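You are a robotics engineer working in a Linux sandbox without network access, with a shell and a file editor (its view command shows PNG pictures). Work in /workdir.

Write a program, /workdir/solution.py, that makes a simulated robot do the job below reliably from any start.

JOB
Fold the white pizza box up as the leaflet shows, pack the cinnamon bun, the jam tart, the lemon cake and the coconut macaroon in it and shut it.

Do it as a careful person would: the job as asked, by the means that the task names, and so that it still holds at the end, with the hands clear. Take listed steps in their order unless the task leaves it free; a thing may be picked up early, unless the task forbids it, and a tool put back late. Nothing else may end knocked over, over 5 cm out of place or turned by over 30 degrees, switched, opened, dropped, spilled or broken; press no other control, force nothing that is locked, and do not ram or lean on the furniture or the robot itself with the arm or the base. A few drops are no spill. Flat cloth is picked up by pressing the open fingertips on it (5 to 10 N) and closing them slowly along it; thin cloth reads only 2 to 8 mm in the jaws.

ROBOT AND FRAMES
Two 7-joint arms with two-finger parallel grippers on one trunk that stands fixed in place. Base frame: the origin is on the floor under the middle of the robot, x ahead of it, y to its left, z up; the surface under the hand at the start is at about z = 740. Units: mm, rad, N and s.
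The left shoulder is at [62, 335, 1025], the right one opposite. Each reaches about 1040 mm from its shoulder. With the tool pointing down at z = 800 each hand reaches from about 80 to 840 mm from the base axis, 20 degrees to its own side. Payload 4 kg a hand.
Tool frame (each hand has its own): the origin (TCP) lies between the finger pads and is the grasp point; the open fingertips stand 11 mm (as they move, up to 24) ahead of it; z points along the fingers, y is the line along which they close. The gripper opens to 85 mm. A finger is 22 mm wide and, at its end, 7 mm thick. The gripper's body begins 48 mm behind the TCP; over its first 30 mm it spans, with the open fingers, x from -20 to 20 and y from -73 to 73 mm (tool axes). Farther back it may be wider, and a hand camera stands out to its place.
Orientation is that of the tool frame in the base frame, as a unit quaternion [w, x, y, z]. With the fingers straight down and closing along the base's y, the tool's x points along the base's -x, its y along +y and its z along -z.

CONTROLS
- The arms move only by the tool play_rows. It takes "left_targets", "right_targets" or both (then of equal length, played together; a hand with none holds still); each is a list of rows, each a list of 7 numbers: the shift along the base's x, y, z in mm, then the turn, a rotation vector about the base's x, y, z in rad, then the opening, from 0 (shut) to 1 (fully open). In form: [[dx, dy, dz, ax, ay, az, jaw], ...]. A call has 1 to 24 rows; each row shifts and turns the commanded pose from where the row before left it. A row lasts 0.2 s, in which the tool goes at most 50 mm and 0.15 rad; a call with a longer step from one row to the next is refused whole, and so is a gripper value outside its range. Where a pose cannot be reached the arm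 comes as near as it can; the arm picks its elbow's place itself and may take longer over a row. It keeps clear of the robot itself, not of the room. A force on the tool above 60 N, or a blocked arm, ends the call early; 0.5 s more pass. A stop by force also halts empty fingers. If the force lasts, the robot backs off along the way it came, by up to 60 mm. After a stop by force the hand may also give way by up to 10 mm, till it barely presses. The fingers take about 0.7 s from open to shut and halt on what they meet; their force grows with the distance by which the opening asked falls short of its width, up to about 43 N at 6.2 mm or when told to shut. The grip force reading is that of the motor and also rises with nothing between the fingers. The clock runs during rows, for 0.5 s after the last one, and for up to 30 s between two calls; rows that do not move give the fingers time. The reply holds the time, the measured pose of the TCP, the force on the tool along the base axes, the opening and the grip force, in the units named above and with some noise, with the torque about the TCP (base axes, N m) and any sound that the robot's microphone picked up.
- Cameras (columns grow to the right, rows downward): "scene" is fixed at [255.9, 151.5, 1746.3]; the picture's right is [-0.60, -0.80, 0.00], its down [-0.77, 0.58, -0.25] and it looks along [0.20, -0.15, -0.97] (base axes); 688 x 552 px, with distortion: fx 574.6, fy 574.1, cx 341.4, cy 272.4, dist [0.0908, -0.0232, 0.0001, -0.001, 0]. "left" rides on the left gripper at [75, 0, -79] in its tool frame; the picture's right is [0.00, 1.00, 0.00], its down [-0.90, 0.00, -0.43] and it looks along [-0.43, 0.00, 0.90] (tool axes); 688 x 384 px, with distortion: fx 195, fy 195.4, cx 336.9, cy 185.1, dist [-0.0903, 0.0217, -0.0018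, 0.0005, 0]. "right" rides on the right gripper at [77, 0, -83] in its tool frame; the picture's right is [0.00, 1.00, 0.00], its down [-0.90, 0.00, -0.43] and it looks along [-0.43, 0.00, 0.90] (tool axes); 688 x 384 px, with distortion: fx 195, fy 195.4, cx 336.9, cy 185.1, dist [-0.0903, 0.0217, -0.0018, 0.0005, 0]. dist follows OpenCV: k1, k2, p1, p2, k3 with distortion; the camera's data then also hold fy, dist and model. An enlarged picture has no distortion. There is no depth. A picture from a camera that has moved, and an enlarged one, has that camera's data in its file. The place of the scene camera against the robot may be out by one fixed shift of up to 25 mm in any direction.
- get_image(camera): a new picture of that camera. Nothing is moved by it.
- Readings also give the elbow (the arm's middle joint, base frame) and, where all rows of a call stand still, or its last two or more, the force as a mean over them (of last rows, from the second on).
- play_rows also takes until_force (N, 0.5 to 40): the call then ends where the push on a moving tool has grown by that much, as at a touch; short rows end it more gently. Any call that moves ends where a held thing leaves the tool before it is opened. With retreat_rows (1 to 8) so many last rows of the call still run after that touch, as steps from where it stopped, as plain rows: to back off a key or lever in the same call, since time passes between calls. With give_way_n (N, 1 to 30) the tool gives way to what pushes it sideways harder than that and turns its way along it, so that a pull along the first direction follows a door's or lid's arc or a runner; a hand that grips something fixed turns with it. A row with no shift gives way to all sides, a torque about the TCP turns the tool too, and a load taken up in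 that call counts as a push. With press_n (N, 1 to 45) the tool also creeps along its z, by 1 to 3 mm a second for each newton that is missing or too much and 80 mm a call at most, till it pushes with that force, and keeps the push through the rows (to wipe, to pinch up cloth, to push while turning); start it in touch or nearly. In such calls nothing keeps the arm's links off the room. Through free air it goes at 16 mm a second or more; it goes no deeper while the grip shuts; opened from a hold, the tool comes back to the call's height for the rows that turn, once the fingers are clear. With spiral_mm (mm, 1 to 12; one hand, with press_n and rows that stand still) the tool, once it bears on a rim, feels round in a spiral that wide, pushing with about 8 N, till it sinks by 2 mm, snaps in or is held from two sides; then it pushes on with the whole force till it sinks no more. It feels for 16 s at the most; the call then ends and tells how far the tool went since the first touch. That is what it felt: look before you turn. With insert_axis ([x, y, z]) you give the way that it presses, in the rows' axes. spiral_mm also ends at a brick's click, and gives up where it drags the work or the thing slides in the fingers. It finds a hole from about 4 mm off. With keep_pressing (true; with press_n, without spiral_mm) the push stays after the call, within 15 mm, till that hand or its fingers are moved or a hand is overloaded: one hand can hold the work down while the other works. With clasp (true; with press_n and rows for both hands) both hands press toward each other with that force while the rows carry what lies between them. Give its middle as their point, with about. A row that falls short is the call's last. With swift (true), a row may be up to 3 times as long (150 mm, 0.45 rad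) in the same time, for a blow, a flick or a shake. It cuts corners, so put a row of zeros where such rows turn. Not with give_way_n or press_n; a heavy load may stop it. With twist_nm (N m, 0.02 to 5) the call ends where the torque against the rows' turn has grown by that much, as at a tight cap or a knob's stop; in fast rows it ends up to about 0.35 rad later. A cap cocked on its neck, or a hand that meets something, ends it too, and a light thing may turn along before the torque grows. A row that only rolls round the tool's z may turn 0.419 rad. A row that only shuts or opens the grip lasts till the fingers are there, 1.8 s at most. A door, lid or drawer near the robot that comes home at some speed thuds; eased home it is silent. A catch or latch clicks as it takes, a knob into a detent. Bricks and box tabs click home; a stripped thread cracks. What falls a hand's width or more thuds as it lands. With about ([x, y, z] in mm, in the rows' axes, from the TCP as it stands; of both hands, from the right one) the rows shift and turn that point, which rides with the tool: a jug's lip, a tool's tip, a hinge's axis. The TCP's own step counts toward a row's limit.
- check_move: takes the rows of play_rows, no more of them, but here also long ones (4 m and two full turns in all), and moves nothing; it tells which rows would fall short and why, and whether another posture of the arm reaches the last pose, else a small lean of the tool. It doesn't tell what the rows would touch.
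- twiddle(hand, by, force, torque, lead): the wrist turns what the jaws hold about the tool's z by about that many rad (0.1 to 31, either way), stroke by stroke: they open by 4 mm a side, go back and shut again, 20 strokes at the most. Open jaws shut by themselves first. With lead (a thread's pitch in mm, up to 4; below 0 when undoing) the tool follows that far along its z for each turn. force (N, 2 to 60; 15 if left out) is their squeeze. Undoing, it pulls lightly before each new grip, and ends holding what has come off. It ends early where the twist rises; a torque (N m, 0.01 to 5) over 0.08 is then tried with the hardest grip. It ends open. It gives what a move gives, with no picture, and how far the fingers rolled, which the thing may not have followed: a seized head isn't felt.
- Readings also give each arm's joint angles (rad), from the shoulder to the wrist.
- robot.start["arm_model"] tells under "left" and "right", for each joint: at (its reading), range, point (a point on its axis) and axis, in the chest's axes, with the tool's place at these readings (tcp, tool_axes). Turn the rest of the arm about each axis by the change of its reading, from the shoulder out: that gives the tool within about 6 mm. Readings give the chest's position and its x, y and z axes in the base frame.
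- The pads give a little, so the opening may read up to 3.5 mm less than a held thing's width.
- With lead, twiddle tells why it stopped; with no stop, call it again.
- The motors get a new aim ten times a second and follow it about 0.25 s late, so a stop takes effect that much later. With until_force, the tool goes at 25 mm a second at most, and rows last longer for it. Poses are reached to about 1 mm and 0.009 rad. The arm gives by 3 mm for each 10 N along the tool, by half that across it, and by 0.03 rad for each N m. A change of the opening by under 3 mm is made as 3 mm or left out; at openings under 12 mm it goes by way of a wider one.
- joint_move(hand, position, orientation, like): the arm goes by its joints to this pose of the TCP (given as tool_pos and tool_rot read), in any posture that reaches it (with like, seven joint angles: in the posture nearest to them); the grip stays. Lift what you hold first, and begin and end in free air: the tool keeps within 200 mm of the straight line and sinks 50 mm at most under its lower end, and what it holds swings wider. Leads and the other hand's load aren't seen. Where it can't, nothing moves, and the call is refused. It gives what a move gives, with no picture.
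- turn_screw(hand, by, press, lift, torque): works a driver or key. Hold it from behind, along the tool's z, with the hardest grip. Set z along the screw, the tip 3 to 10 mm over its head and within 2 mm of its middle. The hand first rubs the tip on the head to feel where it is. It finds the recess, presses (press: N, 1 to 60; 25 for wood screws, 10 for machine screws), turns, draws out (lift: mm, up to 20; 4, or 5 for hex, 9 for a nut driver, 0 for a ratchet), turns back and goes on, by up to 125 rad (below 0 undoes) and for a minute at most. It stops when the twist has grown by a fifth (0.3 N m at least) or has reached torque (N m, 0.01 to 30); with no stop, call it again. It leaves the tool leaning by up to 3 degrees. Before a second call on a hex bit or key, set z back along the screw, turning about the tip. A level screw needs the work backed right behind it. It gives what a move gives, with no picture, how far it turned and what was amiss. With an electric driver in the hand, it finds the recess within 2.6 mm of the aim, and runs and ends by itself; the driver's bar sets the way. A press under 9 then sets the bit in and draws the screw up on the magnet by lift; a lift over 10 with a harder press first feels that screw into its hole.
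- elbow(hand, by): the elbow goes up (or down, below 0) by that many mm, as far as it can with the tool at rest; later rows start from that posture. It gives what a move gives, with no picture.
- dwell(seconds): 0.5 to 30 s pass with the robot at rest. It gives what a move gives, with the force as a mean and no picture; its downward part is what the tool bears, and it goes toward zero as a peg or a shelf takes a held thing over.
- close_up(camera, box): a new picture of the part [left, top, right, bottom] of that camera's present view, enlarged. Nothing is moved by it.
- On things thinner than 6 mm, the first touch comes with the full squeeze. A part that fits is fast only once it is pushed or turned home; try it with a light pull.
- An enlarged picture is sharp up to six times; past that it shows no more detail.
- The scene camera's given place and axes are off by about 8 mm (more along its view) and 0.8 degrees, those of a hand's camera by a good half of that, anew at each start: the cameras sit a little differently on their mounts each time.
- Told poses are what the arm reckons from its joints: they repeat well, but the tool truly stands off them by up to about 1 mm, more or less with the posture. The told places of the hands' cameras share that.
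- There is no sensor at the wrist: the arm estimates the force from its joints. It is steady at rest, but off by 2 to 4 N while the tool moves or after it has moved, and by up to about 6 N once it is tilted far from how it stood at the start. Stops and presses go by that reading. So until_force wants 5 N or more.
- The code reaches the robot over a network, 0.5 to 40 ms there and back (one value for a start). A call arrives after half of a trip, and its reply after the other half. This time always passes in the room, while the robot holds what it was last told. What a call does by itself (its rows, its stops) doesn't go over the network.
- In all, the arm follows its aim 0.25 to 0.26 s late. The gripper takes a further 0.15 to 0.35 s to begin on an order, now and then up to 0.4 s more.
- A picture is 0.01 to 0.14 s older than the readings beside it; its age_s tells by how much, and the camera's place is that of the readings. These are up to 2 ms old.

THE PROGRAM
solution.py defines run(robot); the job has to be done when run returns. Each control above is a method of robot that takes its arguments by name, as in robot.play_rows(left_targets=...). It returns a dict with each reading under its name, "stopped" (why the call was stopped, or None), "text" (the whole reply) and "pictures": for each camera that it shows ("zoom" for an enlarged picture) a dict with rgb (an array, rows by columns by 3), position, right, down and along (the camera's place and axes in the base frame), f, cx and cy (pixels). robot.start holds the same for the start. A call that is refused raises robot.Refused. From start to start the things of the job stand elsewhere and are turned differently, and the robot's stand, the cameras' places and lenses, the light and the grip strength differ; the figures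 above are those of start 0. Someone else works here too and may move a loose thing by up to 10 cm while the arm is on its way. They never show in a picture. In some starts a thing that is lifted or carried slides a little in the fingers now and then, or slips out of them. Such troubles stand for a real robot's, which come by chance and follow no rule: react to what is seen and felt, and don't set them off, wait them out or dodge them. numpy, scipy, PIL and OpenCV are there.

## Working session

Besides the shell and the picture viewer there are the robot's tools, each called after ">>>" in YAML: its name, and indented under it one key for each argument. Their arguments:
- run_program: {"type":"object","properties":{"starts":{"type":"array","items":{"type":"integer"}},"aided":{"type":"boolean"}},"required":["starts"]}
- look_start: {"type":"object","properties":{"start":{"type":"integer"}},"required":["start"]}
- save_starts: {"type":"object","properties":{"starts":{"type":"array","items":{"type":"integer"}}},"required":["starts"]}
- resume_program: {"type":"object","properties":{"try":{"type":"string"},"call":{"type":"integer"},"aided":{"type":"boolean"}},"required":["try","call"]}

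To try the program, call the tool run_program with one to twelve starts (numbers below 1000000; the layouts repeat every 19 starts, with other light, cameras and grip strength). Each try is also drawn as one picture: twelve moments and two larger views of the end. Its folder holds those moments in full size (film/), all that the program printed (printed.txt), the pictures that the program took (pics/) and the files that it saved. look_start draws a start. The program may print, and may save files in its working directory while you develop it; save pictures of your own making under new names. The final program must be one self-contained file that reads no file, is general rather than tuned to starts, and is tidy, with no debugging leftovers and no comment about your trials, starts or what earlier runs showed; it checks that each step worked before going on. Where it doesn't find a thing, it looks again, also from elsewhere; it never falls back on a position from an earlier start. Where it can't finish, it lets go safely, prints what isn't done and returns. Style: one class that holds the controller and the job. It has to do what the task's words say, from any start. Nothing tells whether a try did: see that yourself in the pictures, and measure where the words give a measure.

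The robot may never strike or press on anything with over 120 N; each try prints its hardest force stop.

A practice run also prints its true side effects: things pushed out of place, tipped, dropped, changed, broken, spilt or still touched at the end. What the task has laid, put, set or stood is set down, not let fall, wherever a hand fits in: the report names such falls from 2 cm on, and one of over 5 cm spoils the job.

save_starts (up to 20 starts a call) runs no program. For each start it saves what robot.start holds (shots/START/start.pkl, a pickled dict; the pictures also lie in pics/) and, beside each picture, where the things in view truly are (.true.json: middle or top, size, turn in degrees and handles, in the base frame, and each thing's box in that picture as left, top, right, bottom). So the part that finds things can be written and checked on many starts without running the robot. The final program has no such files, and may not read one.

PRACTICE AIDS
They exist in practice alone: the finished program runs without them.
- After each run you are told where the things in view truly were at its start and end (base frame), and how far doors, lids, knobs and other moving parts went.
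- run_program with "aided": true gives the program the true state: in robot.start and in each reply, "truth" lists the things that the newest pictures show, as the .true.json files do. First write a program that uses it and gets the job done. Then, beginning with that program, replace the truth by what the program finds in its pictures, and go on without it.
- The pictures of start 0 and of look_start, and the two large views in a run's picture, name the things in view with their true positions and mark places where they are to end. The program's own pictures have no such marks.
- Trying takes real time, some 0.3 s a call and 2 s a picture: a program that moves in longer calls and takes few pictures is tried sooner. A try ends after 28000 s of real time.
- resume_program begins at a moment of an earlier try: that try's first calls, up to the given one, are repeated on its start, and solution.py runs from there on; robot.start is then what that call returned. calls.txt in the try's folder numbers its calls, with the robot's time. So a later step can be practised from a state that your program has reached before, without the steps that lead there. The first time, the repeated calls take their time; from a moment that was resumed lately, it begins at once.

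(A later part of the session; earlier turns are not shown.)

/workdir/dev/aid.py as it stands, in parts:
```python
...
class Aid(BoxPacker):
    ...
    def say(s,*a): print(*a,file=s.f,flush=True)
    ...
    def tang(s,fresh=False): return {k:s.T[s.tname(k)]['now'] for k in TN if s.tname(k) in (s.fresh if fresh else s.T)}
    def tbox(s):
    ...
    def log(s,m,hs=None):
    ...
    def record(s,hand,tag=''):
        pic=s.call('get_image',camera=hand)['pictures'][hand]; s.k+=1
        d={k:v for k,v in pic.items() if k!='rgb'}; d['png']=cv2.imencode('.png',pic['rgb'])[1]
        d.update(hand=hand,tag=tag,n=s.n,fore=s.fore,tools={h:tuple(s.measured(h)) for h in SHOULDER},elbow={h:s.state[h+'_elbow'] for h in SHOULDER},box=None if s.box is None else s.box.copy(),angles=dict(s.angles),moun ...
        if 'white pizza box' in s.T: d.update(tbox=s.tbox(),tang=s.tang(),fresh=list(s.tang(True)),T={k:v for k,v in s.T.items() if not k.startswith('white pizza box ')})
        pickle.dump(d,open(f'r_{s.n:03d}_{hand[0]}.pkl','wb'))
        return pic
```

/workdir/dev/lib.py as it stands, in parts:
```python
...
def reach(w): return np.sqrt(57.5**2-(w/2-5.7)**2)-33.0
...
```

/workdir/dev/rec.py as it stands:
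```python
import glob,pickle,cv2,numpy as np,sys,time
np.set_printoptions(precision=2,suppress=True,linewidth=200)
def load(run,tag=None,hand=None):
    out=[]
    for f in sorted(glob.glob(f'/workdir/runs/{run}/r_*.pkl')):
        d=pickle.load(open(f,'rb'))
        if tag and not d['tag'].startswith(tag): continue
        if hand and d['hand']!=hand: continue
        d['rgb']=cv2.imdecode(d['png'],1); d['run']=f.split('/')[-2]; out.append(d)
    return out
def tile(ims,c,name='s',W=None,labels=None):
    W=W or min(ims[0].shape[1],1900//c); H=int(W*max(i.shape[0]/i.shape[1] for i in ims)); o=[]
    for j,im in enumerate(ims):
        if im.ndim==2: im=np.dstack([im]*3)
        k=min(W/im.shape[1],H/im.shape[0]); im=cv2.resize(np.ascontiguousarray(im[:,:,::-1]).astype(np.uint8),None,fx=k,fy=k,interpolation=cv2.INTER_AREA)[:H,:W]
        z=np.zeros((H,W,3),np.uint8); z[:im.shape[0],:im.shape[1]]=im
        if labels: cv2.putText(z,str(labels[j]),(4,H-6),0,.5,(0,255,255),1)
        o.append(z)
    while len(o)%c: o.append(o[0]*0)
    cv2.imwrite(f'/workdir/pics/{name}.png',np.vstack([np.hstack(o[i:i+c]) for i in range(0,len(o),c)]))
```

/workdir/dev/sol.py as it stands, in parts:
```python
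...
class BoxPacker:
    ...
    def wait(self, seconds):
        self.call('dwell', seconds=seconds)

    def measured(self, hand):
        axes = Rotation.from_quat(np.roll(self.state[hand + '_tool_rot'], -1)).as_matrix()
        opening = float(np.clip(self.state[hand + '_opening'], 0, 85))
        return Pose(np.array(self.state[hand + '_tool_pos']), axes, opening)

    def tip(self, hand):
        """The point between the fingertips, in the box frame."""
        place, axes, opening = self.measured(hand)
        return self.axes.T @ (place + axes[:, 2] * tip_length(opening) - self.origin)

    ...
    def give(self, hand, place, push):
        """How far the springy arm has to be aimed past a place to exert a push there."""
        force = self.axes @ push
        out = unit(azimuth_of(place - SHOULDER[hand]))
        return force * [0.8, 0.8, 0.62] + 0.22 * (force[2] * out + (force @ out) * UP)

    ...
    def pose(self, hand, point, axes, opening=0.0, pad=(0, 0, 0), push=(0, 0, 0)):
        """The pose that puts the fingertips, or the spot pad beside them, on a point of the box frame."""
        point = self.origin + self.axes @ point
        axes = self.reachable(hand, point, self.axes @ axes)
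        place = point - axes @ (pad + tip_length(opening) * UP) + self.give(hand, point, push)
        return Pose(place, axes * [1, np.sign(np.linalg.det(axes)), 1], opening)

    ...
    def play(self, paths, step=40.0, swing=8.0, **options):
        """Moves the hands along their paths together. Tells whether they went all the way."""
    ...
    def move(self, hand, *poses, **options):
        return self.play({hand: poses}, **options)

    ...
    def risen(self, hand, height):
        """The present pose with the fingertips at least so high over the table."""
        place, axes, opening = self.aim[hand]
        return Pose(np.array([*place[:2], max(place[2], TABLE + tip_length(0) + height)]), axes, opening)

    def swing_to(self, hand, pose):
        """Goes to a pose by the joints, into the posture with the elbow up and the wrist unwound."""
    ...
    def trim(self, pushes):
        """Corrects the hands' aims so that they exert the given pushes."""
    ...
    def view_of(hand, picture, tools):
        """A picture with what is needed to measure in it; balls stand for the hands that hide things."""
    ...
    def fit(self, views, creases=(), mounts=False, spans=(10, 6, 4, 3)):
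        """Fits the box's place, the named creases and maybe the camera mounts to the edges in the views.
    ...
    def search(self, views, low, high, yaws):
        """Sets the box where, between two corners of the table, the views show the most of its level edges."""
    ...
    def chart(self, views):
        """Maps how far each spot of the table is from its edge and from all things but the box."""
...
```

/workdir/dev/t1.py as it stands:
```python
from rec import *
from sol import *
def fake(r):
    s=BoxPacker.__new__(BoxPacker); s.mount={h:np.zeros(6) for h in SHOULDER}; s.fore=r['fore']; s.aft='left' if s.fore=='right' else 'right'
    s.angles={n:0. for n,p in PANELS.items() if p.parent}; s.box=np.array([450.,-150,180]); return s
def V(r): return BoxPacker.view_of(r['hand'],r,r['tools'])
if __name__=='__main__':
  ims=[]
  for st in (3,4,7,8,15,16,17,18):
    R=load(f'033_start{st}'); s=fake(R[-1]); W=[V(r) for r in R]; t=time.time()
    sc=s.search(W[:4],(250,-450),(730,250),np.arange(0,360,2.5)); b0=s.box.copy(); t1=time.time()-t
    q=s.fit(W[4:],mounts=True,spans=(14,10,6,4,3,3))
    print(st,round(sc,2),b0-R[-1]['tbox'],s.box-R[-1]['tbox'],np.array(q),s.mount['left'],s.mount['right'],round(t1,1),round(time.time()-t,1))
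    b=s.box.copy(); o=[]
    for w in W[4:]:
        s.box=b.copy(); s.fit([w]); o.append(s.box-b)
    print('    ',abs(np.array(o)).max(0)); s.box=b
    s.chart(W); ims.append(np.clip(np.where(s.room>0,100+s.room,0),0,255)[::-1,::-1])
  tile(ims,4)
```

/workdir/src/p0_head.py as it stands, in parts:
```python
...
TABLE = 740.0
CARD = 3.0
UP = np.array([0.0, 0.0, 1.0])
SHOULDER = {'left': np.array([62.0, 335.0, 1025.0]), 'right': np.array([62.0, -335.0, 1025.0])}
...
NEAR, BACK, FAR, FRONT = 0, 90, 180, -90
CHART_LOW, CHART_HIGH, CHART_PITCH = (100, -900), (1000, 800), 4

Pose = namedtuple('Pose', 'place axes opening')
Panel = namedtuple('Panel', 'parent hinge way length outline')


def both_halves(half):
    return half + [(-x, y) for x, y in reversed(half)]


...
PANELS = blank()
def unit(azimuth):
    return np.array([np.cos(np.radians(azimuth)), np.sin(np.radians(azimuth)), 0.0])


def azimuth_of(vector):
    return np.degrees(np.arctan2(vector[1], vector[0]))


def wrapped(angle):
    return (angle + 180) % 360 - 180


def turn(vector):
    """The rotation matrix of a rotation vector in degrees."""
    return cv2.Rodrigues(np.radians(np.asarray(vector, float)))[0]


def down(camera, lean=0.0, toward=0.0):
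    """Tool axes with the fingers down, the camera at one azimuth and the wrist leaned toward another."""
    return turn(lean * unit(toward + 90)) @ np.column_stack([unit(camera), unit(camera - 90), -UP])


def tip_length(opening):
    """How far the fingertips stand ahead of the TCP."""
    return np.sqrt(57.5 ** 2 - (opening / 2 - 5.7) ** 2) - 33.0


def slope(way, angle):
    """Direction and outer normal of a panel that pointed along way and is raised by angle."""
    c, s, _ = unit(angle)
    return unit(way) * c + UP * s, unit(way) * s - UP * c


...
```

View /workdir/pics/s.png

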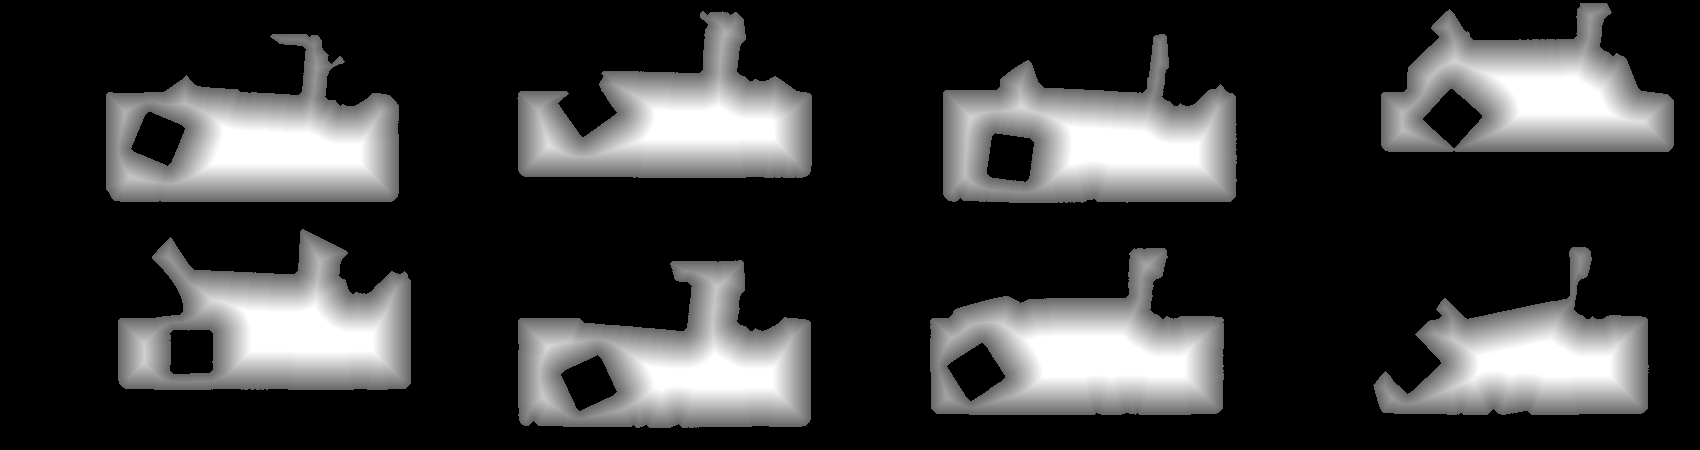

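```bash
cd /workdir && cat > src/p5_fold.py <<'EOF'
    # ---------------------------------------------------------------- handling the card

    def retire(self, *hands):
        """Takes hands up and away to their own sides."""
        self.play({hand: [self.risen(hand, 150), lookout(hand)._replace(opening=self.aim[hand].opening)]
                   for hand in hands})

    def hold(self, hand, y):
        """Pins the card to the table with shut fingers, at y on the box's middle line."""
        if self.holder == hand and np.linalg.norm(self.tip(hand)[:2] - (0, y)) < 10:
            return
        self.let_go()
        way = FRONT if hand == self.fore else BACK
        axes = down(way, 24, way)
        self.move(hand, self.risen(hand, 90), self.pose(hand, (0, y, 110), axes))
        self.look(hand)
        self.move(hand, self.pose(hand, (0, y, 85), axes), self.pose(hand, (0, y, 14), axes), step=25)
        self.holder = hand
        self.move(hand, self.pose(hand, (0, y, 6.5), axes, push=-28 * UP), step=6)
        self.trim({hand: -28 * UP})
        self.log('hold', [hand])

    def let_go(self):
        """Lifts the hand that pins the card."""
        if self.holder:
            hand, self.holder = self.holder, None
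            here = self.aim[hand]._replace(place=self.measured(hand).place)
            self.move(hand, *[here._replace(place=here.place + z * UP) for z in (0, 5, 15, 100)], step=25)

    def lift_edge(self, hand, name, y, top):
        """Raises a flat panel by pushing on its cut edge and dragging that up. Returns the angle reached."""
        panel = PANELS[name]
        out = unit(panel.way)
        sideways = panel.way in (NEAR, FAR)
        hinge = np.array([panel.hinge[0], y if sideways else panel.hinge[1], 0])
        axes = down(BACK if sideways else FAR)
        pad = np.array([0, -5.5 * np.sign(axes[:, 1] @ out), 0])
        force = 16.0

        def at(radius, height, push=(0, 0, 0)):
            return self.pose(hand, hinge + radius * out + height * UP, axes, pad=pad, push=push)

        self.move(hand, self.risen(hand, 80), at(panel.length + 7, 80), at(panel.length + 7, 8))
        self.move(hand, at(panel.length + 7, 0, -4 * UP), at(panel.length, 0, -4 * UP),
                  at(panel.length, 0, -4 * UP - 0.6 * force * out), step=4)
        for _ in range(2):
            self.trim({hand: -force * out - 3 * UP, self.holder: force / 2 * out - 33 * UP})
        self.log('push')
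        reached, trace = 0.0, ''
        for _ in range(16):
            contact = self.tip(hand) + axes @ pad - hinge
            angle = azimuth_of((contact @ out, contact[2]))
            along, under = slope(panel.way, angle)
            pressure = -self.push(hand) @ along
            trace += f' |{angle:.0f} r{contact @ along:.0f} N{pressure:.0f} T{-self.push(hand) @ under:.0f}'
            if pressure < 0.3 * force:
                break
            reached = angle
            if angle > top:
                break
            step = self.give(hand, self.aim[hand].place, 0.7 * (pressure - force) * along)
            step -= self.axes @ under * (3.5 if angle < 14 else 6)
            self.move(hand, self.aim[hand]._replace(place=self.aim[hand].place + step), step=3.1)
        self.say(trace)
        pinned = self.aim[self.holder]
        eased = self.measured(self.holder).place + self.give(self.holder, pinned.place, -28 * UP)
        self.play({hand: [at(contact @ out, contact[2]), at(panel.length + 14, contact[2])],
                   self.holder: [pinned._replace(place=eased)]}, step=15)
        return reached

    def bend(self, hand, name, y, top):
        """Pushes a lifted side panel over to the angle top and keeps it there till the crease has set."""
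        panel = PANELS[name]
        out, hinge = unit(panel.way), np.array([panel.hinge[0], y, CARD / 2])
        axes = down(BACK, 26, BACK)
        corners = np.array([(x, side * y, -z) for x in (-8, 8) for side in (1, -1)
                            for y, z in ((5.5, 0), (11, 6.5), (12.5, 11))]) @ axes.T

        def at(angle, force):
            along, under = slope(panel.way, angle)
            if angle < 95:
                point = hinge + panel.length * along + CARD / 2 * under + 12.5 * out
                return self.pose(hand, (*point[:2], max(point[2] - 15, 4)), axes, push=-force * out)
            corner = corners[np.argmin(corners @ under)] * [1, 0, 1]
            return self.pose(hand, hinge + (panel.length - 8) * along + CARD / 2 * under - corner, axes,
                             push=-force * under)

        beside = hinge + (panel.length + 19) * out
        self.move(hand, self.pose(hand, (*beside[:2], self.tip(hand)[2]), axes), self.pose(hand, beside + 4 * UP, axes))
        self.move(hand, *[at(angle, 5) for angle in (15, 30, 45, 60, 75, 90, *np.linspace(105, top, 5))], step=15)
        self.log('bent', [hand])
        self.wait(5)
        self.move(hand, *[at(angle, 0) for angle in np.linspace(top, 0.6 * top - 15, 5)], step=20)
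        self.move(hand, self.risen(hand, 80))

    def turn_ear(self, hand, name, top):
        """Sweeps a shut hand round an ear's upright hinge till the ear is turned in by top."""
        panel = PANELS[name]
        side, end = name[1], unit(panel.way)[1]
        hinge = np.array([side * 77, panel.hinge[1], 8])
        axes = down(panel.way)

        def at(angle, rise=0):
            c, s, _ = unit(angle)
            along, behind = np.array([-side * s, end * c, 0]), np.array([side * c, end * s, 0])
            finger = max(11 * abs(s) + 5.5 * abs(c), 7 * abs(s) + 22 * abs(c))
            return self.pose(hand, hinge + 40 * along + (CARD / 2 + finger) * behind + rise * UP, axes)

        start = self.angles[name] - 22
        self.move(hand, self.risen(hand, 75), at(start, 70), at(start, 10))
        self.move(hand, *map(at, np.linspace(start, top, 13)), step=20)
        self.log('ear', [hand])
        self.wait(5)
        self.move(hand, *map(at, np.linspace(top, 75, 7)), at(75, 70), step=25)

    def end_pose(self, hand, name, chain, lean, opening=0.0):
        """The grip on the panel at one end of the blank, with the wall that carries it raised by chain."""
        panel = PANELS[name]
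        root = np.array([0, np.sign(panel.hinge[1]) * 81.6, CARD / 2])
        radius = abs(panel.hinge[1]) - 81.6 + min(chain / 10, 1)
        point = root + radius * slope(panel.way, chain)[0] + 16 * slope(panel.way, 90 - lean)[0]
        return self.pose(hand, point, down(FAR, lean, panel.way), opening)

    def scoop(self, hand, name):
        """Slips one finger under the lifted panel at an end of the blank and pinches that panel."""
        panel = PANELS[name]
        out, hinge = unit(panel.way), np.array([*panel.hinge, 0])
        axes = down(FAR, 30, panel.way)

        def at(radius, height, opening):
            pad = (0, np.sign(axes[:, 1] @ out) * opening / 2, 0)
            return self.pose(hand, hinge + radius * out + height * UP, axes, opening, pad)

        start = panel.length + 12
        self.move(hand, at(start, max(self.tip(hand)[2], 45), 0), *[at(start, 45, 36)] * 3, at(start, 6, 36), step=25)
        self.move(hand, at(panel.length - 14, 7, 36), at(20, 10, 36), at(16, 12, 28), at(13, 13, 20), at(11, 14, 12),
                  *[self.end_pose(hand, name, 0, 30)] * 4, step=9)
        self.log('scoop', [hand])
        return 1.0 < self.state[hand + '_opening'] < 6.0

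    def best_place(self, stages):
        """The place for the box where weighted stages of work have room and are in easy reach."""
        square = 180 * round(self.box[2] / 180)
        places = np.stack(np.meshgrid(self.box[0] + np.arange(-200, 201, 10), self.box[1] + np.arange(-300, 301, 10),
                                      square + np.arange(-30, 31, 3.0)), -1).reshape(-1, 3)
        places = np.vstack([self.box, places])
        mirror = np.sign(np.linalg.det(self.axes))

        def spots(at, x, y):
            return at[:, 0] + 1j * at[:, 1] + complex(mirror * x, y) * np.exp(1j * np.radians(at[:, 2]))

        def lack(at, x, y, need):
            cell = (spots(at, x, y) - complex(*CHART_LOW)) / CHART_PITCH
            return np.maximum(need - ndimage.map_coordinates(self.room, [cell.real, cell.imag], order=1), 0) ** 2

        cost = 0.004 * np.sum((places - self.box) ** 2, 1) + 3 * (places[:, 2] - square) ** 2
        for x, y in PANELS['floor'].outline + both_halves([(114, 182), (114, 261), (56, 325)]):
            cost += 4 * lack(places, x, y, 15) + lack((places + self.box) / 2, x, y, 0)
        for weight, spaces, reaches in stages:
            cost += 8 * weight * sum(lack(places, *space) for space in spaces)
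            for hand, x, y in reaches:
                span = abs(spots(places, x, y) - complex(*SHOULDER[hand][:2]))
                cost += weight * (0.05 * (span - span.clip(340, 600)) ** 2 + (span - span.clip(285, 685)) ** 2)
        return places[np.argmin(cost) if cost[0] - cost.min() > 150 else 0]

    def slide_box(self, hand, target):
        """Slides the box, which the hand has by a wall, to another place."""
        grip, start, origin = self.aim[hand], self.box, self.origin
        path = []
        for part in np.linspace(0, 1, 7)[1:]:
            x, y, yaw = part * (target - start)
            rotation = turn(yaw * UP)
            path.append(Pose(origin + (x, y, 0) + rotation @ (grip.place - origin), rotation @ grip.axes, grip.opening))
        self.move(hand, *path, step=15, swing=3)
        self.box = target
        self.log(f'slid {start} {target}', [hand])

EOF
cat > src/p6_job.py <<'EOF'
    # ---------------------------------------------------------------- the leaflet's steps

    def side_needs(self, side):
        """The spaces (x, y, radius) that raising a side needs, and the spots that the hands' wrists have to reach."""
        return [(side * 140, y, 20) for y in (-20, 30)], [(self.aft, side * 135, 0)] * 3

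    def tray_needs(self):
        spaces = [(x, y, 20) for x in (-105, 105) for y in (-115, 115)] + [(-150, y, 15) for y in (-140, -60, 60)]
        reaches = [(self.aft, -100, 125), (self.aft, 100, 125), (self.fore, -80, -125), (self.fore, 0, -45),
                   (self.fore, 0, -190)]
        return spaces + [(0, -205, 25), (-60, -185, 20), (60, -185, 20)], reaches

    def lid_needs(self):
        spaces = [(135, 200, 15), (-150, 170, 15), (-150, 260, 15), (0, 345, 25), (0, -120, 20), (80, -100, 20),
                  (-80, -100, 20), (-150, -60, 15), (-150, 60, 15)]
        return spaces, [(self.fore, 0, 20), (self.aft, 0, 330), (self.aft, 0, 82)] + [
            (self.aft, side * 122, 200) for side in (1, -1)] * 3

    def stand_up(self, name, held_at, least, top):
        """Raises a side or a wing and overbends it till it rests at the angle least or more."""
        y = held_at + 35
        for _ in range(5):
            self.hold(self.fore, held_at)
            self.inspect(self.aft, y + 65, BACK, name)
            if self.angles[name] >= least:
                return
            if self.angles[name] > 60:
                top = min(top + (least + 3 - self.angles[name]) / 0.6, 168)
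            if self.angles[name] < 12:
                self.angles[name] = 0.5 * self.lift_edge(self.aft, name, y - 5, 40)
                self.look(self.aft, name)
            if self.angles[name] >= 12:
                self.bend(self.aft, name, y, top)
                self.angles[name] = 0.58 * top
        raise JobFailed(f'a {name[0]} does not stay up')

    def fold_sides(self):
        """Raises the handier side, draws the box by it to a good place and raises the other one."""
        def trouble(side):
            spot = self.origin + self.axes @ (side * 140, 0, 0)
            span = np.linalg.norm((spot - SHOULDER[self.aft])[:2])
            room = self.room[tuple(((spot[:2] - CHART_LOW) / CHART_PITCH).astype(int))]
            twist = abs(wrapped(self.box[2] + BACK - azimuth_of(spot - SHOULDER[self.aft])))
            return 2 * max(40 - room, 0) + abs(span - np.clip(span, 320, 620)) + 2 * max(twist - 150, 0)

        first = min((1, -1), key=trouble)
        self.stand_up(('side', first), -30, 85, 153)
        target = self.best_place([(1, *self.side_needs(-first)), (1, *self.tray_needs()), (0.1, *self.lid_needs())])
        if np.any(target != self.box):
            self.let_go()
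            self.retire(self.fore)
            above, wall = (self.pose(self.aft, (first * 76.5, 20, z), down(BACK), 40) for z in (75, 20))
            self.move(self.aft, above, above, wall, step=25)
            self.grip(self.aft, 0)
            self.slide_box(self.aft, target)
            self.grip(self.aft, 40)
            self.move(self.aft, self.risen(self.aft, 90), self.pose(self.aft, (0, 90, 140), down(BACK)))
        self.stand_up(('side', -first), -30, 85, 153)

    def fold_ears(self):
        for kind, hand, holder, end, least in (('back ear', self.aft, self.fore, 1, 88),
                                               ('front ear', self.fore, self.aft, -1, 80)):
            if self.holder == hand:
                self.let_go()
                self.move(hand, self.pose(hand, (0, 150 * end, 130), down(90 * end)))
            for side in (1, -1):
                name, top = (kind, side), least + 78
                for attempt in range(5):
                    self.hold(holder, -30 * end)
                    self.inspect(hand, 70 * end, 90 * end, name)
                    if self.angles[name] >= least - attempt:
                        break
                    self.turn_ear(hand, name, top + 5 * attempt)
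                    self.angles[name] = least
                else:
                    raise JobFailed(f'a {kind} does not stay turned in')

    def take_end(self, hand, name, holder, held_at):
        """Lifts the panel at one end of the blank far enough to pinch it, and pinches it."""
        for _ in range(4):
            self.hold(holder, held_at)
            self.inspect(hand, PANELS[name].hinge[1], FAR, name)
            if self.angles[name] < 17:
                self.angles[name] = 0.5 * self.lift_edge(hand, name, 0, 55)
                self.look(hand, name)
            if self.angles[name] >= 17:
                if self.scoop(hand, name):
                    return
                self.grip(hand, 36)
        raise JobFailed('an end of the blank cannot be lifted')

    def raise_front(self):
        hand = self.fore
        self.take_end(hand, 'inner', self.aft, 30)
        self.move(hand, *[self.end_pose(hand, 'inner', chain, max(30 - chain / 2, 0)) for chain in range(10, 101, 10)],
                  step=10)
        self.log('hoist', [hand])
        self.wait(4)
        self.move(hand, *[self.pose(hand, (0, -82, 80), down(FAR), 70)] * 4,
                  self.pose(hand, (0, -90, 115), down(FAR), 70), step=15)
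        self.angles.update(front=54, inner=18)
        self.inspect(hand, -120, FAR, 'front', 'inner')

    def crease_inner(self):
        """Pushes the front wall upright and the inner wall over the ears."""
        def at(y, z, force=0):
            return self.pose(self.fore, (0, y, z), down(FAR), push=-force * UP)

        self.move(self.fore, at(-155, 115), at(-155, 45), step=25)
        self.move(self.fore, at(-125, 42), at(-95, 48), at(-85, 66), at(-68, 76), at(-52, 70), at(-42, 57), step=10)
        self.log('over', [self.fore])
        self.move(self.fore, at(-43, 45, 5), at(-46, 38, 6), step=6)
        self.log('down', [self.fore])
        self.wait(5)
        self.move(self.fore, at(-46, 58), at(-70, 80), at(-100, 90), at(-130, 110), step=15)
        self.angles.update(front=54, inner=55)
        self.inspect(self.fore, -120, FAR, 'front', 'inner')

    def roll_inner(self):
        """With one finger against the front wall, hooks the inner wall down with the other and squeezes."""
        hand = self.fore

        def at(y, z, lean, opening):
            axes = down(FAR, lean, FRONT)
            return self.pose(hand, (0, y, z), axes, opening, (0, -np.sign(axes[1, 1]) * opening / 2, 0))

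        self.move(hand, *[at(-185, 100, 0, 85)] * 3, at(-150, 60, 55, 85), at(-135, 36, 55, 85), step=30)
        self.move(hand, at(-107, 35, 55, 85), at(-95, 42, 55, 85), at(-82, 44, 55, 85), step=8)
        self.move(hand, *[at(-82, 44, 55, opening) for opening in (77, 69, 61, 53, 46, 46)])
        self.log('hook', [hand])
        for part in (((-30, 44), (-15, 41), (0, 38)), ((15, 35), (30, 32), (45, 32)), ((55, 29), (63, 26))):
            path = []
            for dip, height in part:
                c, s, _ = unit(dip)
                y, z = 2.7 + 36 * c + 1.5 * s, 57 - 36 * s + 1.5 * c - height
                path.append(at(-82, height - 2, max(0, azimuth_of((y, z))), np.hypot(y, z)))
            self.move(hand, *path, step=3, swing=4.5)
            self.log('roll', [hand])
        self.move(hand, at(-83, 12, 0, 20), step=4)
        self.log('deep', [hand])
        for y, opening in ((-83, 16), (-83, 12), (-82, 8)):
            self.move(hand, *[at(y, 12, 0, opening)] * 3)
        self.log('squeezed', [hand])

    def press_tabs(self):
        """Keeps the double wall squeezed and presses on its top till the tabs click into their slots."""
        self.move(self.fore, *[self.pose(self.fore, (0, -78, 12), down(FAR), 22)] * 3)
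        self.move(self.fore, self.pose(self.fore, (-45, -78.4, 13), down(FAR), 22), step=10)
        self.grip(self.fore, 6)
        self.log('cage', [self.fore])
        self.let_go()
        axes = down(BACK, 35, BACK)
        self.move(self.aft, self.pose(self.aft, (45, -20, 80), axes), self.pose(self.aft, (45, -84, 70), axes), step=15)
        for force in (15, 25, 32, 39):
            self.move(self.aft, self.pose(self.aft, (45, -84, 58), axes, push=-force * UP), step=3)
            self.log('press')
        self.wait(3)
        self.move(self.aft, *[self.pose(self.aft, (45, y, z), axes) for y, z in ((-84, 60), (-84, 70), (20, 90))],
                  step=15)
        self.move(self.aft, self.pose(self.aft, (0, 200, 150), down(BACK)))
        self.angles.update({name: 90.0 for name in ('front', 'top', 'inner')})
        self.angles.update({(kind, side): 90.0 for kind in ('side', 'front ear') for side in (1, -1)})

    def fold_front(self):
        self.raise_front()
        self.crease_inner()
        self.roll_inner()
        self.press_tabs()
        target = self.best_place([(1, *self.lid_needs())])
        if np.any(target != self.box):
            self.retire(self.aft)
            self.slide_box(self.fore, target)
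        self.grip(self.fore, 50)
        self.inspect(self.fore, -60, FAR, 'front')
        if self.angles['front'] < 82:
            raise JobFailed('the tabs are not in their slots')

    def fold_back(self):
        """Creases the back wall by standing the lid up, lays the lid down again and creases its flap."""
        hand = self.aft
        self.take_end(hand, 'flap', self.fore, 168)
        self.angles['flap'] = 60.0
        self.hold(self.fore, -20)
        self.move(hand, *[self.end_pose(hand, 'flap', chain, max(30 - chain, 0)) for chain in range(5, 91, 5)], step=20)
        self.log('hoist')
        self.wait(3)
        self.move(hand, *[self.end_pose(hand, 'flap', chain, 0) for chain in range(85, -1, -5)], step=20)
        self.move(hand, self.end_pose(hand, 'flap', 0, -20), step=5)
        self.log('flap')
        self.wait(4)
        self.move(hand, *[self.end_pose(hand, 'flap', 0, 20)] * 2)
        self.angles['flap'] = 70.0
        self.hold(self.fore, 168)
        self.grip(hand, 30)
        self.move(hand, self.pose(hand, (0, 310, 75), down(FAR, 20, BACK), 30), step=20)
        self.angles['flap'] = 64.0

    def lid_pose(self, back, lid, radius):
        """Shut fingers behind the lid, so far from its hinge, with the back wall and the lid at these angles."""
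        along, under = slope(BACK, back + lid)
        point = (0, 81.6, CARD / 2) + 49 * slope(BACK, back)[0] + radius * along + under * (0, 9, 3)
        return self.pose(self.aft, point, down(FAR, 20, BACK))

    def fold_lid(self):
        """Folds the wings, raises the lid again and creases its hinge."""
        hand = self.aft
        for side in (1, -1):
            self.stand_up(('wing', side), 168, 89, 158)
        self.inspect(hand, 280, FAR, 'flap')
        above = self.pose(hand, (0, 310, 75), down(FAR, 20, BACK), 44)
        self.move(hand, above, above, self.end_pose(hand, 'flap', 0, 20, 44), step=25)
        self.grip(hand, 0)
        self.log('pinch', [hand])
        self.hold(self.fore, -20)
        self.move(hand, *[self.end_pose(hand, 'flap', chain, 20 - 0.8 * chain) for chain in range(5, 61, 5)], step=20)
        self.log('hoist')
        self.wait(2)
        self.move(hand, *[self.end_pose(hand, 'flap', chain, 20 - 0.8 * chain) for chain in range(55, 24, -5)], step=20)
        self.grip(hand, 50)
        self.move(hand, self.risen(hand, 170))
        self.log('rel', [])
        axes = down(FAR, 20, BACK)
        self.move(hand, *[self.pose(hand, (0, 330, 170), axes)] * 2, self.pose(hand, (0, 315, 20), axes))
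        self.move(hand, *[self.pose(hand, (0, 85, -25) + 202 * slope(BACK, back)[0], axes)
                          for back in (13, 20, 30, 40, 50, 60)],
                  *[self.lid_pose(back, lid, 140) for back, lid in ((70, 0), (80, 0), (90, 0), (90, 25))], step=20)
        self.log('creased', [hand])
        self.wait(5)
        self.move(hand, *[self.lid_pose(back, 0, 140) for back in (90, 75, 60, 45, 35)],
                  self.pose(hand, (0, 300, 130), axes), self.pose(hand, (0, 300, 220), axes), step=20)
        self.angles.update(back=44.0, lid=8.0)
        self.let_go()
        self.retire(self.aft)

    # ---------------------------------------------------------------- packing and shutting

    def pack(self, name, width, corner):
        hand = 'left'
        camera = -135 if corner[0] == corner[1] else 135
        self.inspect(hand, -20, FAR, 'back')
        axes = down(camera)
        spot = self.find_pastry(hand, name, axes)

        def at(point, z, opening):
            return self.pose(hand, (*point[:2], z), axes, opening)

        self.move(hand, at(spot, 55, width + 14), at(spot, 13, width + 14), step=20)
        self.grip(hand, width - 7)
        self.log('grip ' + name, [hand])
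        place = np.array(corner) * 27.5 + (0, 1)
        self.move(hand, at(spot, 25, width - 7), step=6)
        self.record(hand, 'held')
        self.move(hand, at(spot, 64, width - 7), at(place, 64, width - 7), step=20)
        self.record(hand, 'above')
        self.move(hand, at(place, 14, width - 7), at(place, 7, width - 7), step=10)
        self.log('placed', [hand])
        self.grip(hand, width + 4)
        self.move(hand, at(place, 70, width + 4), step=15)
        self.log(f'left {self.axes.T @ (self.T[name]["centre"] - self.origin)}', [])

    def shut(self):
        fore, aft = self.fore, self.aft

        def finger(y, z, lean):
            return self.pose(fore, (0, y, z), down(FRONT, lean, FRONT), pad=(-11, 0, 0))

        def astride(gap, lean=None, opening=None):
            along, under = slope(FRONT, gap)
            point = (0, 81.6, 50.5) + 70 * along - CARD / 2 * under
            _, y, z = point - (0, 84, 27)
            axes = down(FAR, azimuth_of((-y, z)) if lean is None else lean, BACK)
            opening = min(85, np.hypot(y, z)) if opening is None else opening
            return self.pose(aft, point, axes, opening, (0, -np.sign(axes[1, 1]) * opening / 2, 0))

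        self.retire(aft)
        self.inspect(fore, -40, FAR, 'back')
        self.move(fore, finger(-105, 90, 35), finger(-105, 38, 35), finger(-83, 38, 35), step=25)
        self.move(aft, *[self.pose(aft, (0, 300, z), down(FAR, 20, BACK)) for z in (230, 110)])
        self.move(aft, *[self.lid_pose(*stage) for stage in (
            (35, 0, 140), (45, 5, 135), (55, 8, 125), (70, 5, 120), (80, 5, 120), (90, 5, 120), (90, 15, 115),
            (90, 30, 100), (90, 45, 85), (90, 66, 72))], step=20)
        self.log('push')
        self.move(aft, *[astride(24, 20, opening) for opening in np.linspace(0, 85, 12)], astride(24), step=10)
        self.move(fore, finger(-110, 38, 35), finger(-112, 72, 8), step=15)
        self.record(fore, 'ajar')
        self.move(fore, finger(-95, 70, 8), finger(-82, 63, 8), finger(-67, 57, 8), step=5)
        self.log('tuck')
        self.move(aft, astride(18), astride(11), step=4, until_force=20)
        self.log('in')
        self.move(fore, finger(-100, 60, 8), step=15)
        self.record(fore, 'in')
        self.move(aft, astride(5), astride(0), step=4, until_force=20)
        self.log('down', [aft])
        self.wait(6)
        here = self.aim[aft]
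        self.move(aft, *[here._replace(place=here.place + self.axes @ away) for away in ((0, 10, 5), (0, 60, 80))],
                  step=10)
        self.retire(aft)
        self.angles.update(back=90.0, lid=90.0, flap=88.0)
        self.inspect(fore, -60, FAR, 'lid')
        self.move(fore, self.pose(fore, (0, -130, 80), down(FRONT, 20, FRONT)))
        self.record(fore, 'shut')
        self.retire(fore)
        self.wait(10)
        self.log('end', [])

    def work(self):
        self.survey()
        self.fold_sides()
        self.fold_ears()
        self.fold_front()
        self.fold_back()
        self.fold_lid()
        self.pack_all()
        self.shut()

    def pack_all(self):
        self.retire('right')
        for (name, width), corner in zip(PASTRIES.items(), ((-1, 1), (1, -1), (1, 1), (-1, -1))):
            self.pack(name, width, corner)

EOF
cat > src/p4_look.py <<'EOF'
    def survey(self):
        """Finds the blank, calibrates both hand cameras on it and maps the free table."""
        for hand in SHOULDER:
            self.swing_to(hand, lookout(hand))
        self.play({hand: [lookout(hand)] * 3 for hand in SHOULDER})
        for ahead in (0, 70, -70):
            wide = []
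            for outward in (0, 70):
                self.play({hand: [lookout(hand, ahead, outward)] for hand in SHOULDER})
                wide += [self.picture(hand) for hand in SHOULDER]
            if self.search(wide, (250, -450), (730, 350), np.arange(0, 360, 2.5)) < 0.2:
                continue
            self.fore, self.aft = ('left', 'right') if abs(wrapped(self.box[2])) > 90 else ('right', 'left')
            tours = {self.aft: (((0, 30, 150), BACK), ((0, 120, 120), FAR), ((0, 250, 170), 135)),
                     self.fore: (((0, -20, 150), FRONT), ((0, -70, 120), FAR), ((0, -180, 170), -135))}
            close = []
            for hand, tour in tours.items():
                for point, camera in tour:
                    self.move(hand, *[self.pose(hand, point, down(camera))] * 2)
                    close.append(self.picture(hand))
            shares = self.fit(close, mounts=True, spans=(14, 10, 6, 4, 3, 3))
            self.log(f'survey {np.round(shares, 2).tolist()}', [])
            if min(shares) > 0.55:
                self.chart(wide + close)
                return
            self.mount = {hand: np.zeros(6) for hand in SHOULDER}
        raise JobFailed('the flat box is not to be seen')

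    def inspect(self, hand, y, camera, *creases):
        """Looks at the box from above its middle line."""
        self.move(hand, self.risen(hand, 90), self.pose(hand, (0, y, 130), down(camera)))
        self.look(hand, *creases)

EOF
python3 - <<'EOF'
p='/workdir/src/p0_head.py'; s=open(p).read()
s=s.replace("\nPose = namedtuple","PASTRIES = {'cinnamon bun': 51, 'jam tart': 50, 'lemon cake': 48, 'coconut macaroon': 47}\n\nPose = namedtuple")
s=s.replace("def both_halves","class JobFailed(Exception):\n    pass\n\n\ndef both_halves")
s=s.replace("def tip_length",'''def lookout(hand, ahead=0.0, outward=0.0):
    """A pose high over the hand's own half of the table."""
    side = np.sign(SHOULDER[hand][1])
    return Pose(np.array([430 + ahead, 280 * side, TABLE + 290]), down(outward * side), 0.0)


def tip_length''')
open(p,'w').write(s)
EOF
cat >> dev/aid.py <<'EOF'
    def picture(s,hand):
        return s.view_of(hand,s.record(hand,'/'.join(f.name for f in traceback.extract_stack()[-6:-1] if f.name not in('run','stages','<listcomp>','<module>','wrap'))),{h:s.measured(h) for h in SHOULDER})
    def stages(s,names,res=None):
        import glob
        if s.state['time_s']>0.01 and res:
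            s.__dict__.update(pickle.load(open(glob.glob(f'/workdir/runs/{res}/s_{names[0]}.pkl')[0],'rb')))
        try:
            for n in names:
                pickle.dump({k:v for k,v in s.__dict__.items() if k not in('robot','f','state','t0')},open(f's_{n}.pkl','wb'))
                s.say(f'== {n} call {s.n} t {s.state["time_s"]}'); getattr(s,n)()
        except Exception as e:
            s.say('FAILED',repr(e) if isinstance(e,JobFailed) else traceback.format_exc())
        s.say('real',round(time.time()-s.t0),'sim',s.state['time_s'])
class Truth(Aid):
    def look(s,hand,*creases):
        s.record(hand,'look/'+'/'.join(f.name for f in traceback.extract_stack()[-3:-1])); s.log('look',[])
        s.box=s.box+(s.tbox()-s.box)*[1,1,0]+[0,0,wrapped(s.tbox()[2]-s.box[2])]; s.angles.update(s.tang(True))
    def find_pastry(s,hand,name,axes):
        s.retire(hand); s.record(hand,'board')
        p=s.axes.T@(s.T[name]['centre']-s.origin); s.move(hand,s.pose(hand,(*(p-60*axes[:,0])[:2],70),axes,PASTRIES[name]+14)); s.record(hand,'pastry')
        return s.axes.T@(s.T[name]['centre']-s.origin)
ALL=['survey','fold_sides','fold_ears','fold_front','fold_back','fold_lid','pack_all','shut']
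EOF
cat > dev/e1.py <<'EOF'
def run(robot):
    Truth(robot).stages(ALL)
EOF
cat > dev/mk.sh <<'EOF'
#!/bin/bash
cd /workdir; cat src/p[0-6]*.py > dev/sol.py; cat dev/sol.py dev/aid.py dev/e1.py > solution.py; python3 -c "import solution"
EOF
dev/mk.sh; cat > dev/t2.py <<'EOF'
from t1 import *
ims=[]
for st in (3,4,7,8,15,16,17,18):
    R=load(f'033_start{st}'); s=fake(R[-1]); W=[V(r) for r in R]; s.box=R[-1]['tbox'].copy()
    s.fit(W[4:],mounts=True,spans=(14,10,6,4,3,3)); s.chart(W); im=np.dstack([np.clip(np.where(s.room>0,100+s.room,0),0,255)]*3).astype(np.uint8)
    def draw(c,skip=()):
        for n,p in PANELS.items():
            if n in skip or n[0] in skip: continue
            P=(np.c_[p.outline,np.zeros(len(p.outline))]@s.axes.T+s.origin)[:,:2]; cv2.polylines(im,[((P-CHART_LOW)/4)[:,::-1].astype(np.int32)],True,c)
    draw((0,0,255)); b0=s.box; t=time.time()
    s.box=b1=s.best_place([(1,*s.side_needs(1 if st in(7,16,17,18) else -1)),(1,*s.tray_needs()),(.1,*s.lid_needs())]); draw((255,0,0))
    s.box=s.best_place([(1,*s.lid_needs())]); draw((0,150,0),('front','top','inner','side','front ear','back ear'))
    print(st,b0.round(),b1.round(),s.box.round(),time.time()-t); ims.append(im[::-1,::-1][:,70:])
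tile(ims,4,W=470)
EOF
cd dev; python3 t2.py
```

```text
3 [ 499. -278.  177.] [ 459. -168.  180.] [469. -78. 177.] 0.5372018814086914
4 [ 498. -174.  193.] [ 478. -164.  183.] [508. -74. 180.] 0.559577226638794
7 [ 368. -205.  214.] [ 468. -145.  180.] [468. -55. 180.] 0.49246692657470703
8 [ 619. -273.  158.] [ 519. -233.  186.] [ 519. -153.  186.] 0.4086294174194336
15 [ 619. -295.  200.] [ 469. -275.  183.] [ 469. -195.  186.] 0.28726673126220703
16 [ 327. -187.  206.] [357. 113. 174.] [367. 143. 180.] 0.4645092487335205
17 [426. -72. 155.] [496. -52. 180.] [496. -52. 180.] 0.6274747848510742
18 [ 382. -202.   11.] [ 412. -212.    0.] [ 412. -212.    0.] 0.5339343547821045
```

View /workdir/pics/s.png

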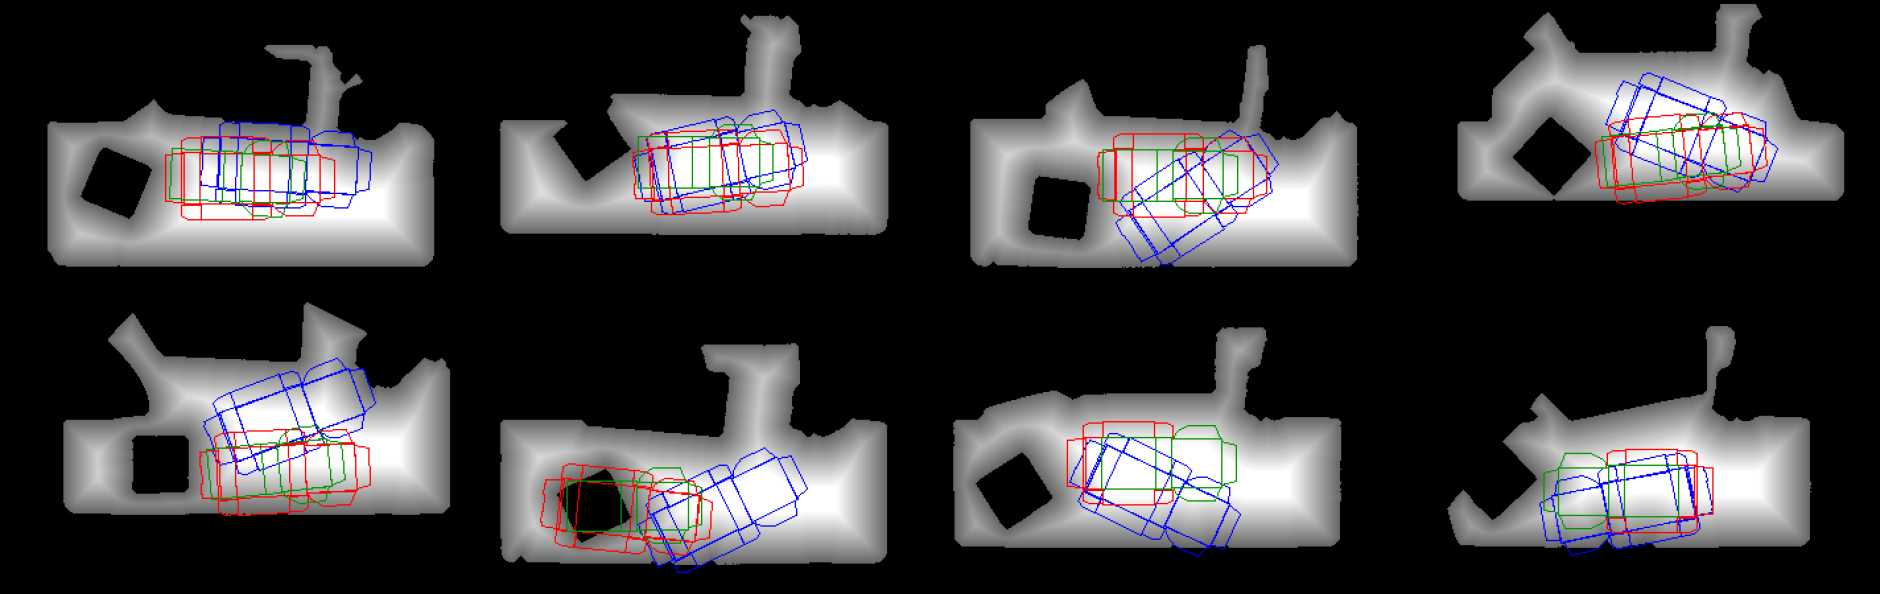

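```bash
cd /workdir && python3 - <<'EOF'
p='/workdir/src/p5_fold.py'; s=open(p).read()
s=s.replace("""        for x, y in PANELS['floor'].outline + both_halves([(114, 182), (114, 261), (56, 325)]):
""","""        middle = [(x, y) for x in (-76, 0, 76) for y in range(-80, 290, 60)]
        for x, y in middle + both_halves([(114, 182), (114, 261), (56, 325)]):
""")
open(p,'w').write(s)
EOF
dev/mk.sh; cd dev; python3 t2.py; cat > lg.py <<'EOF'
import sys,glob,re
a=sys.argv[1:]; runs=sorted(glob.glob('/workdir/runs/*')); n=runs[-1].split('/')[-1][:3]
if a and a[0].startswith('@'): n=a.pop(0)[1:]
pat=a[0] if a else '.'
for d in glob.glob(f'/workdir/runs/{n}'+('' if 'start' in n else '*')):
    print('#####',d.split('/')[-1]); on=len(a)<2
    for l in open(d+'/log.txt'):
        if l.startswith('==') and len(a)>1: on=bool(re.search(a[1],l))
        if on and re.search(pat,l): print(re.sub(r'\[ +','[',re.sub(' +',' ',l.rstrip())).replace('. ',' ').replace(' ]',']'))
EOF
```

```text
3 [ 499. -278.  177.] [ 459. -168.  180.] [469. -78. 177.] 1.0602173805236816
4 [ 498. -174.  193.] [ 478. -164.  183.] [508. -74. 180.] 1.004643201828003
7 [ 368. -205.  214.] [ 468. -145.  180.] [468. -55. 180.] 1.0341391563415527
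8 [ 619. -273.  158.] [ 519. -233.  186.] [ 519. -153.  186.] 0.9994394779205322
15 [ 619. -295.  200.] [ 469. -275.  183.] [ 469. -195.  186.] 0.7364225387573242
16 [ 327. -187.  206.] [ 417. -157.  180.] [ 407. -217.  192.] 0.7503769397735596
17 [426. -72. 155.] [496. -52. 180.] [496. -52. 180.] 1.0858221054077148
18 [ 382. -202.   11.] [ 412. -212.    0.] [ 412. -212.    0.] 0.6879618167877197
```

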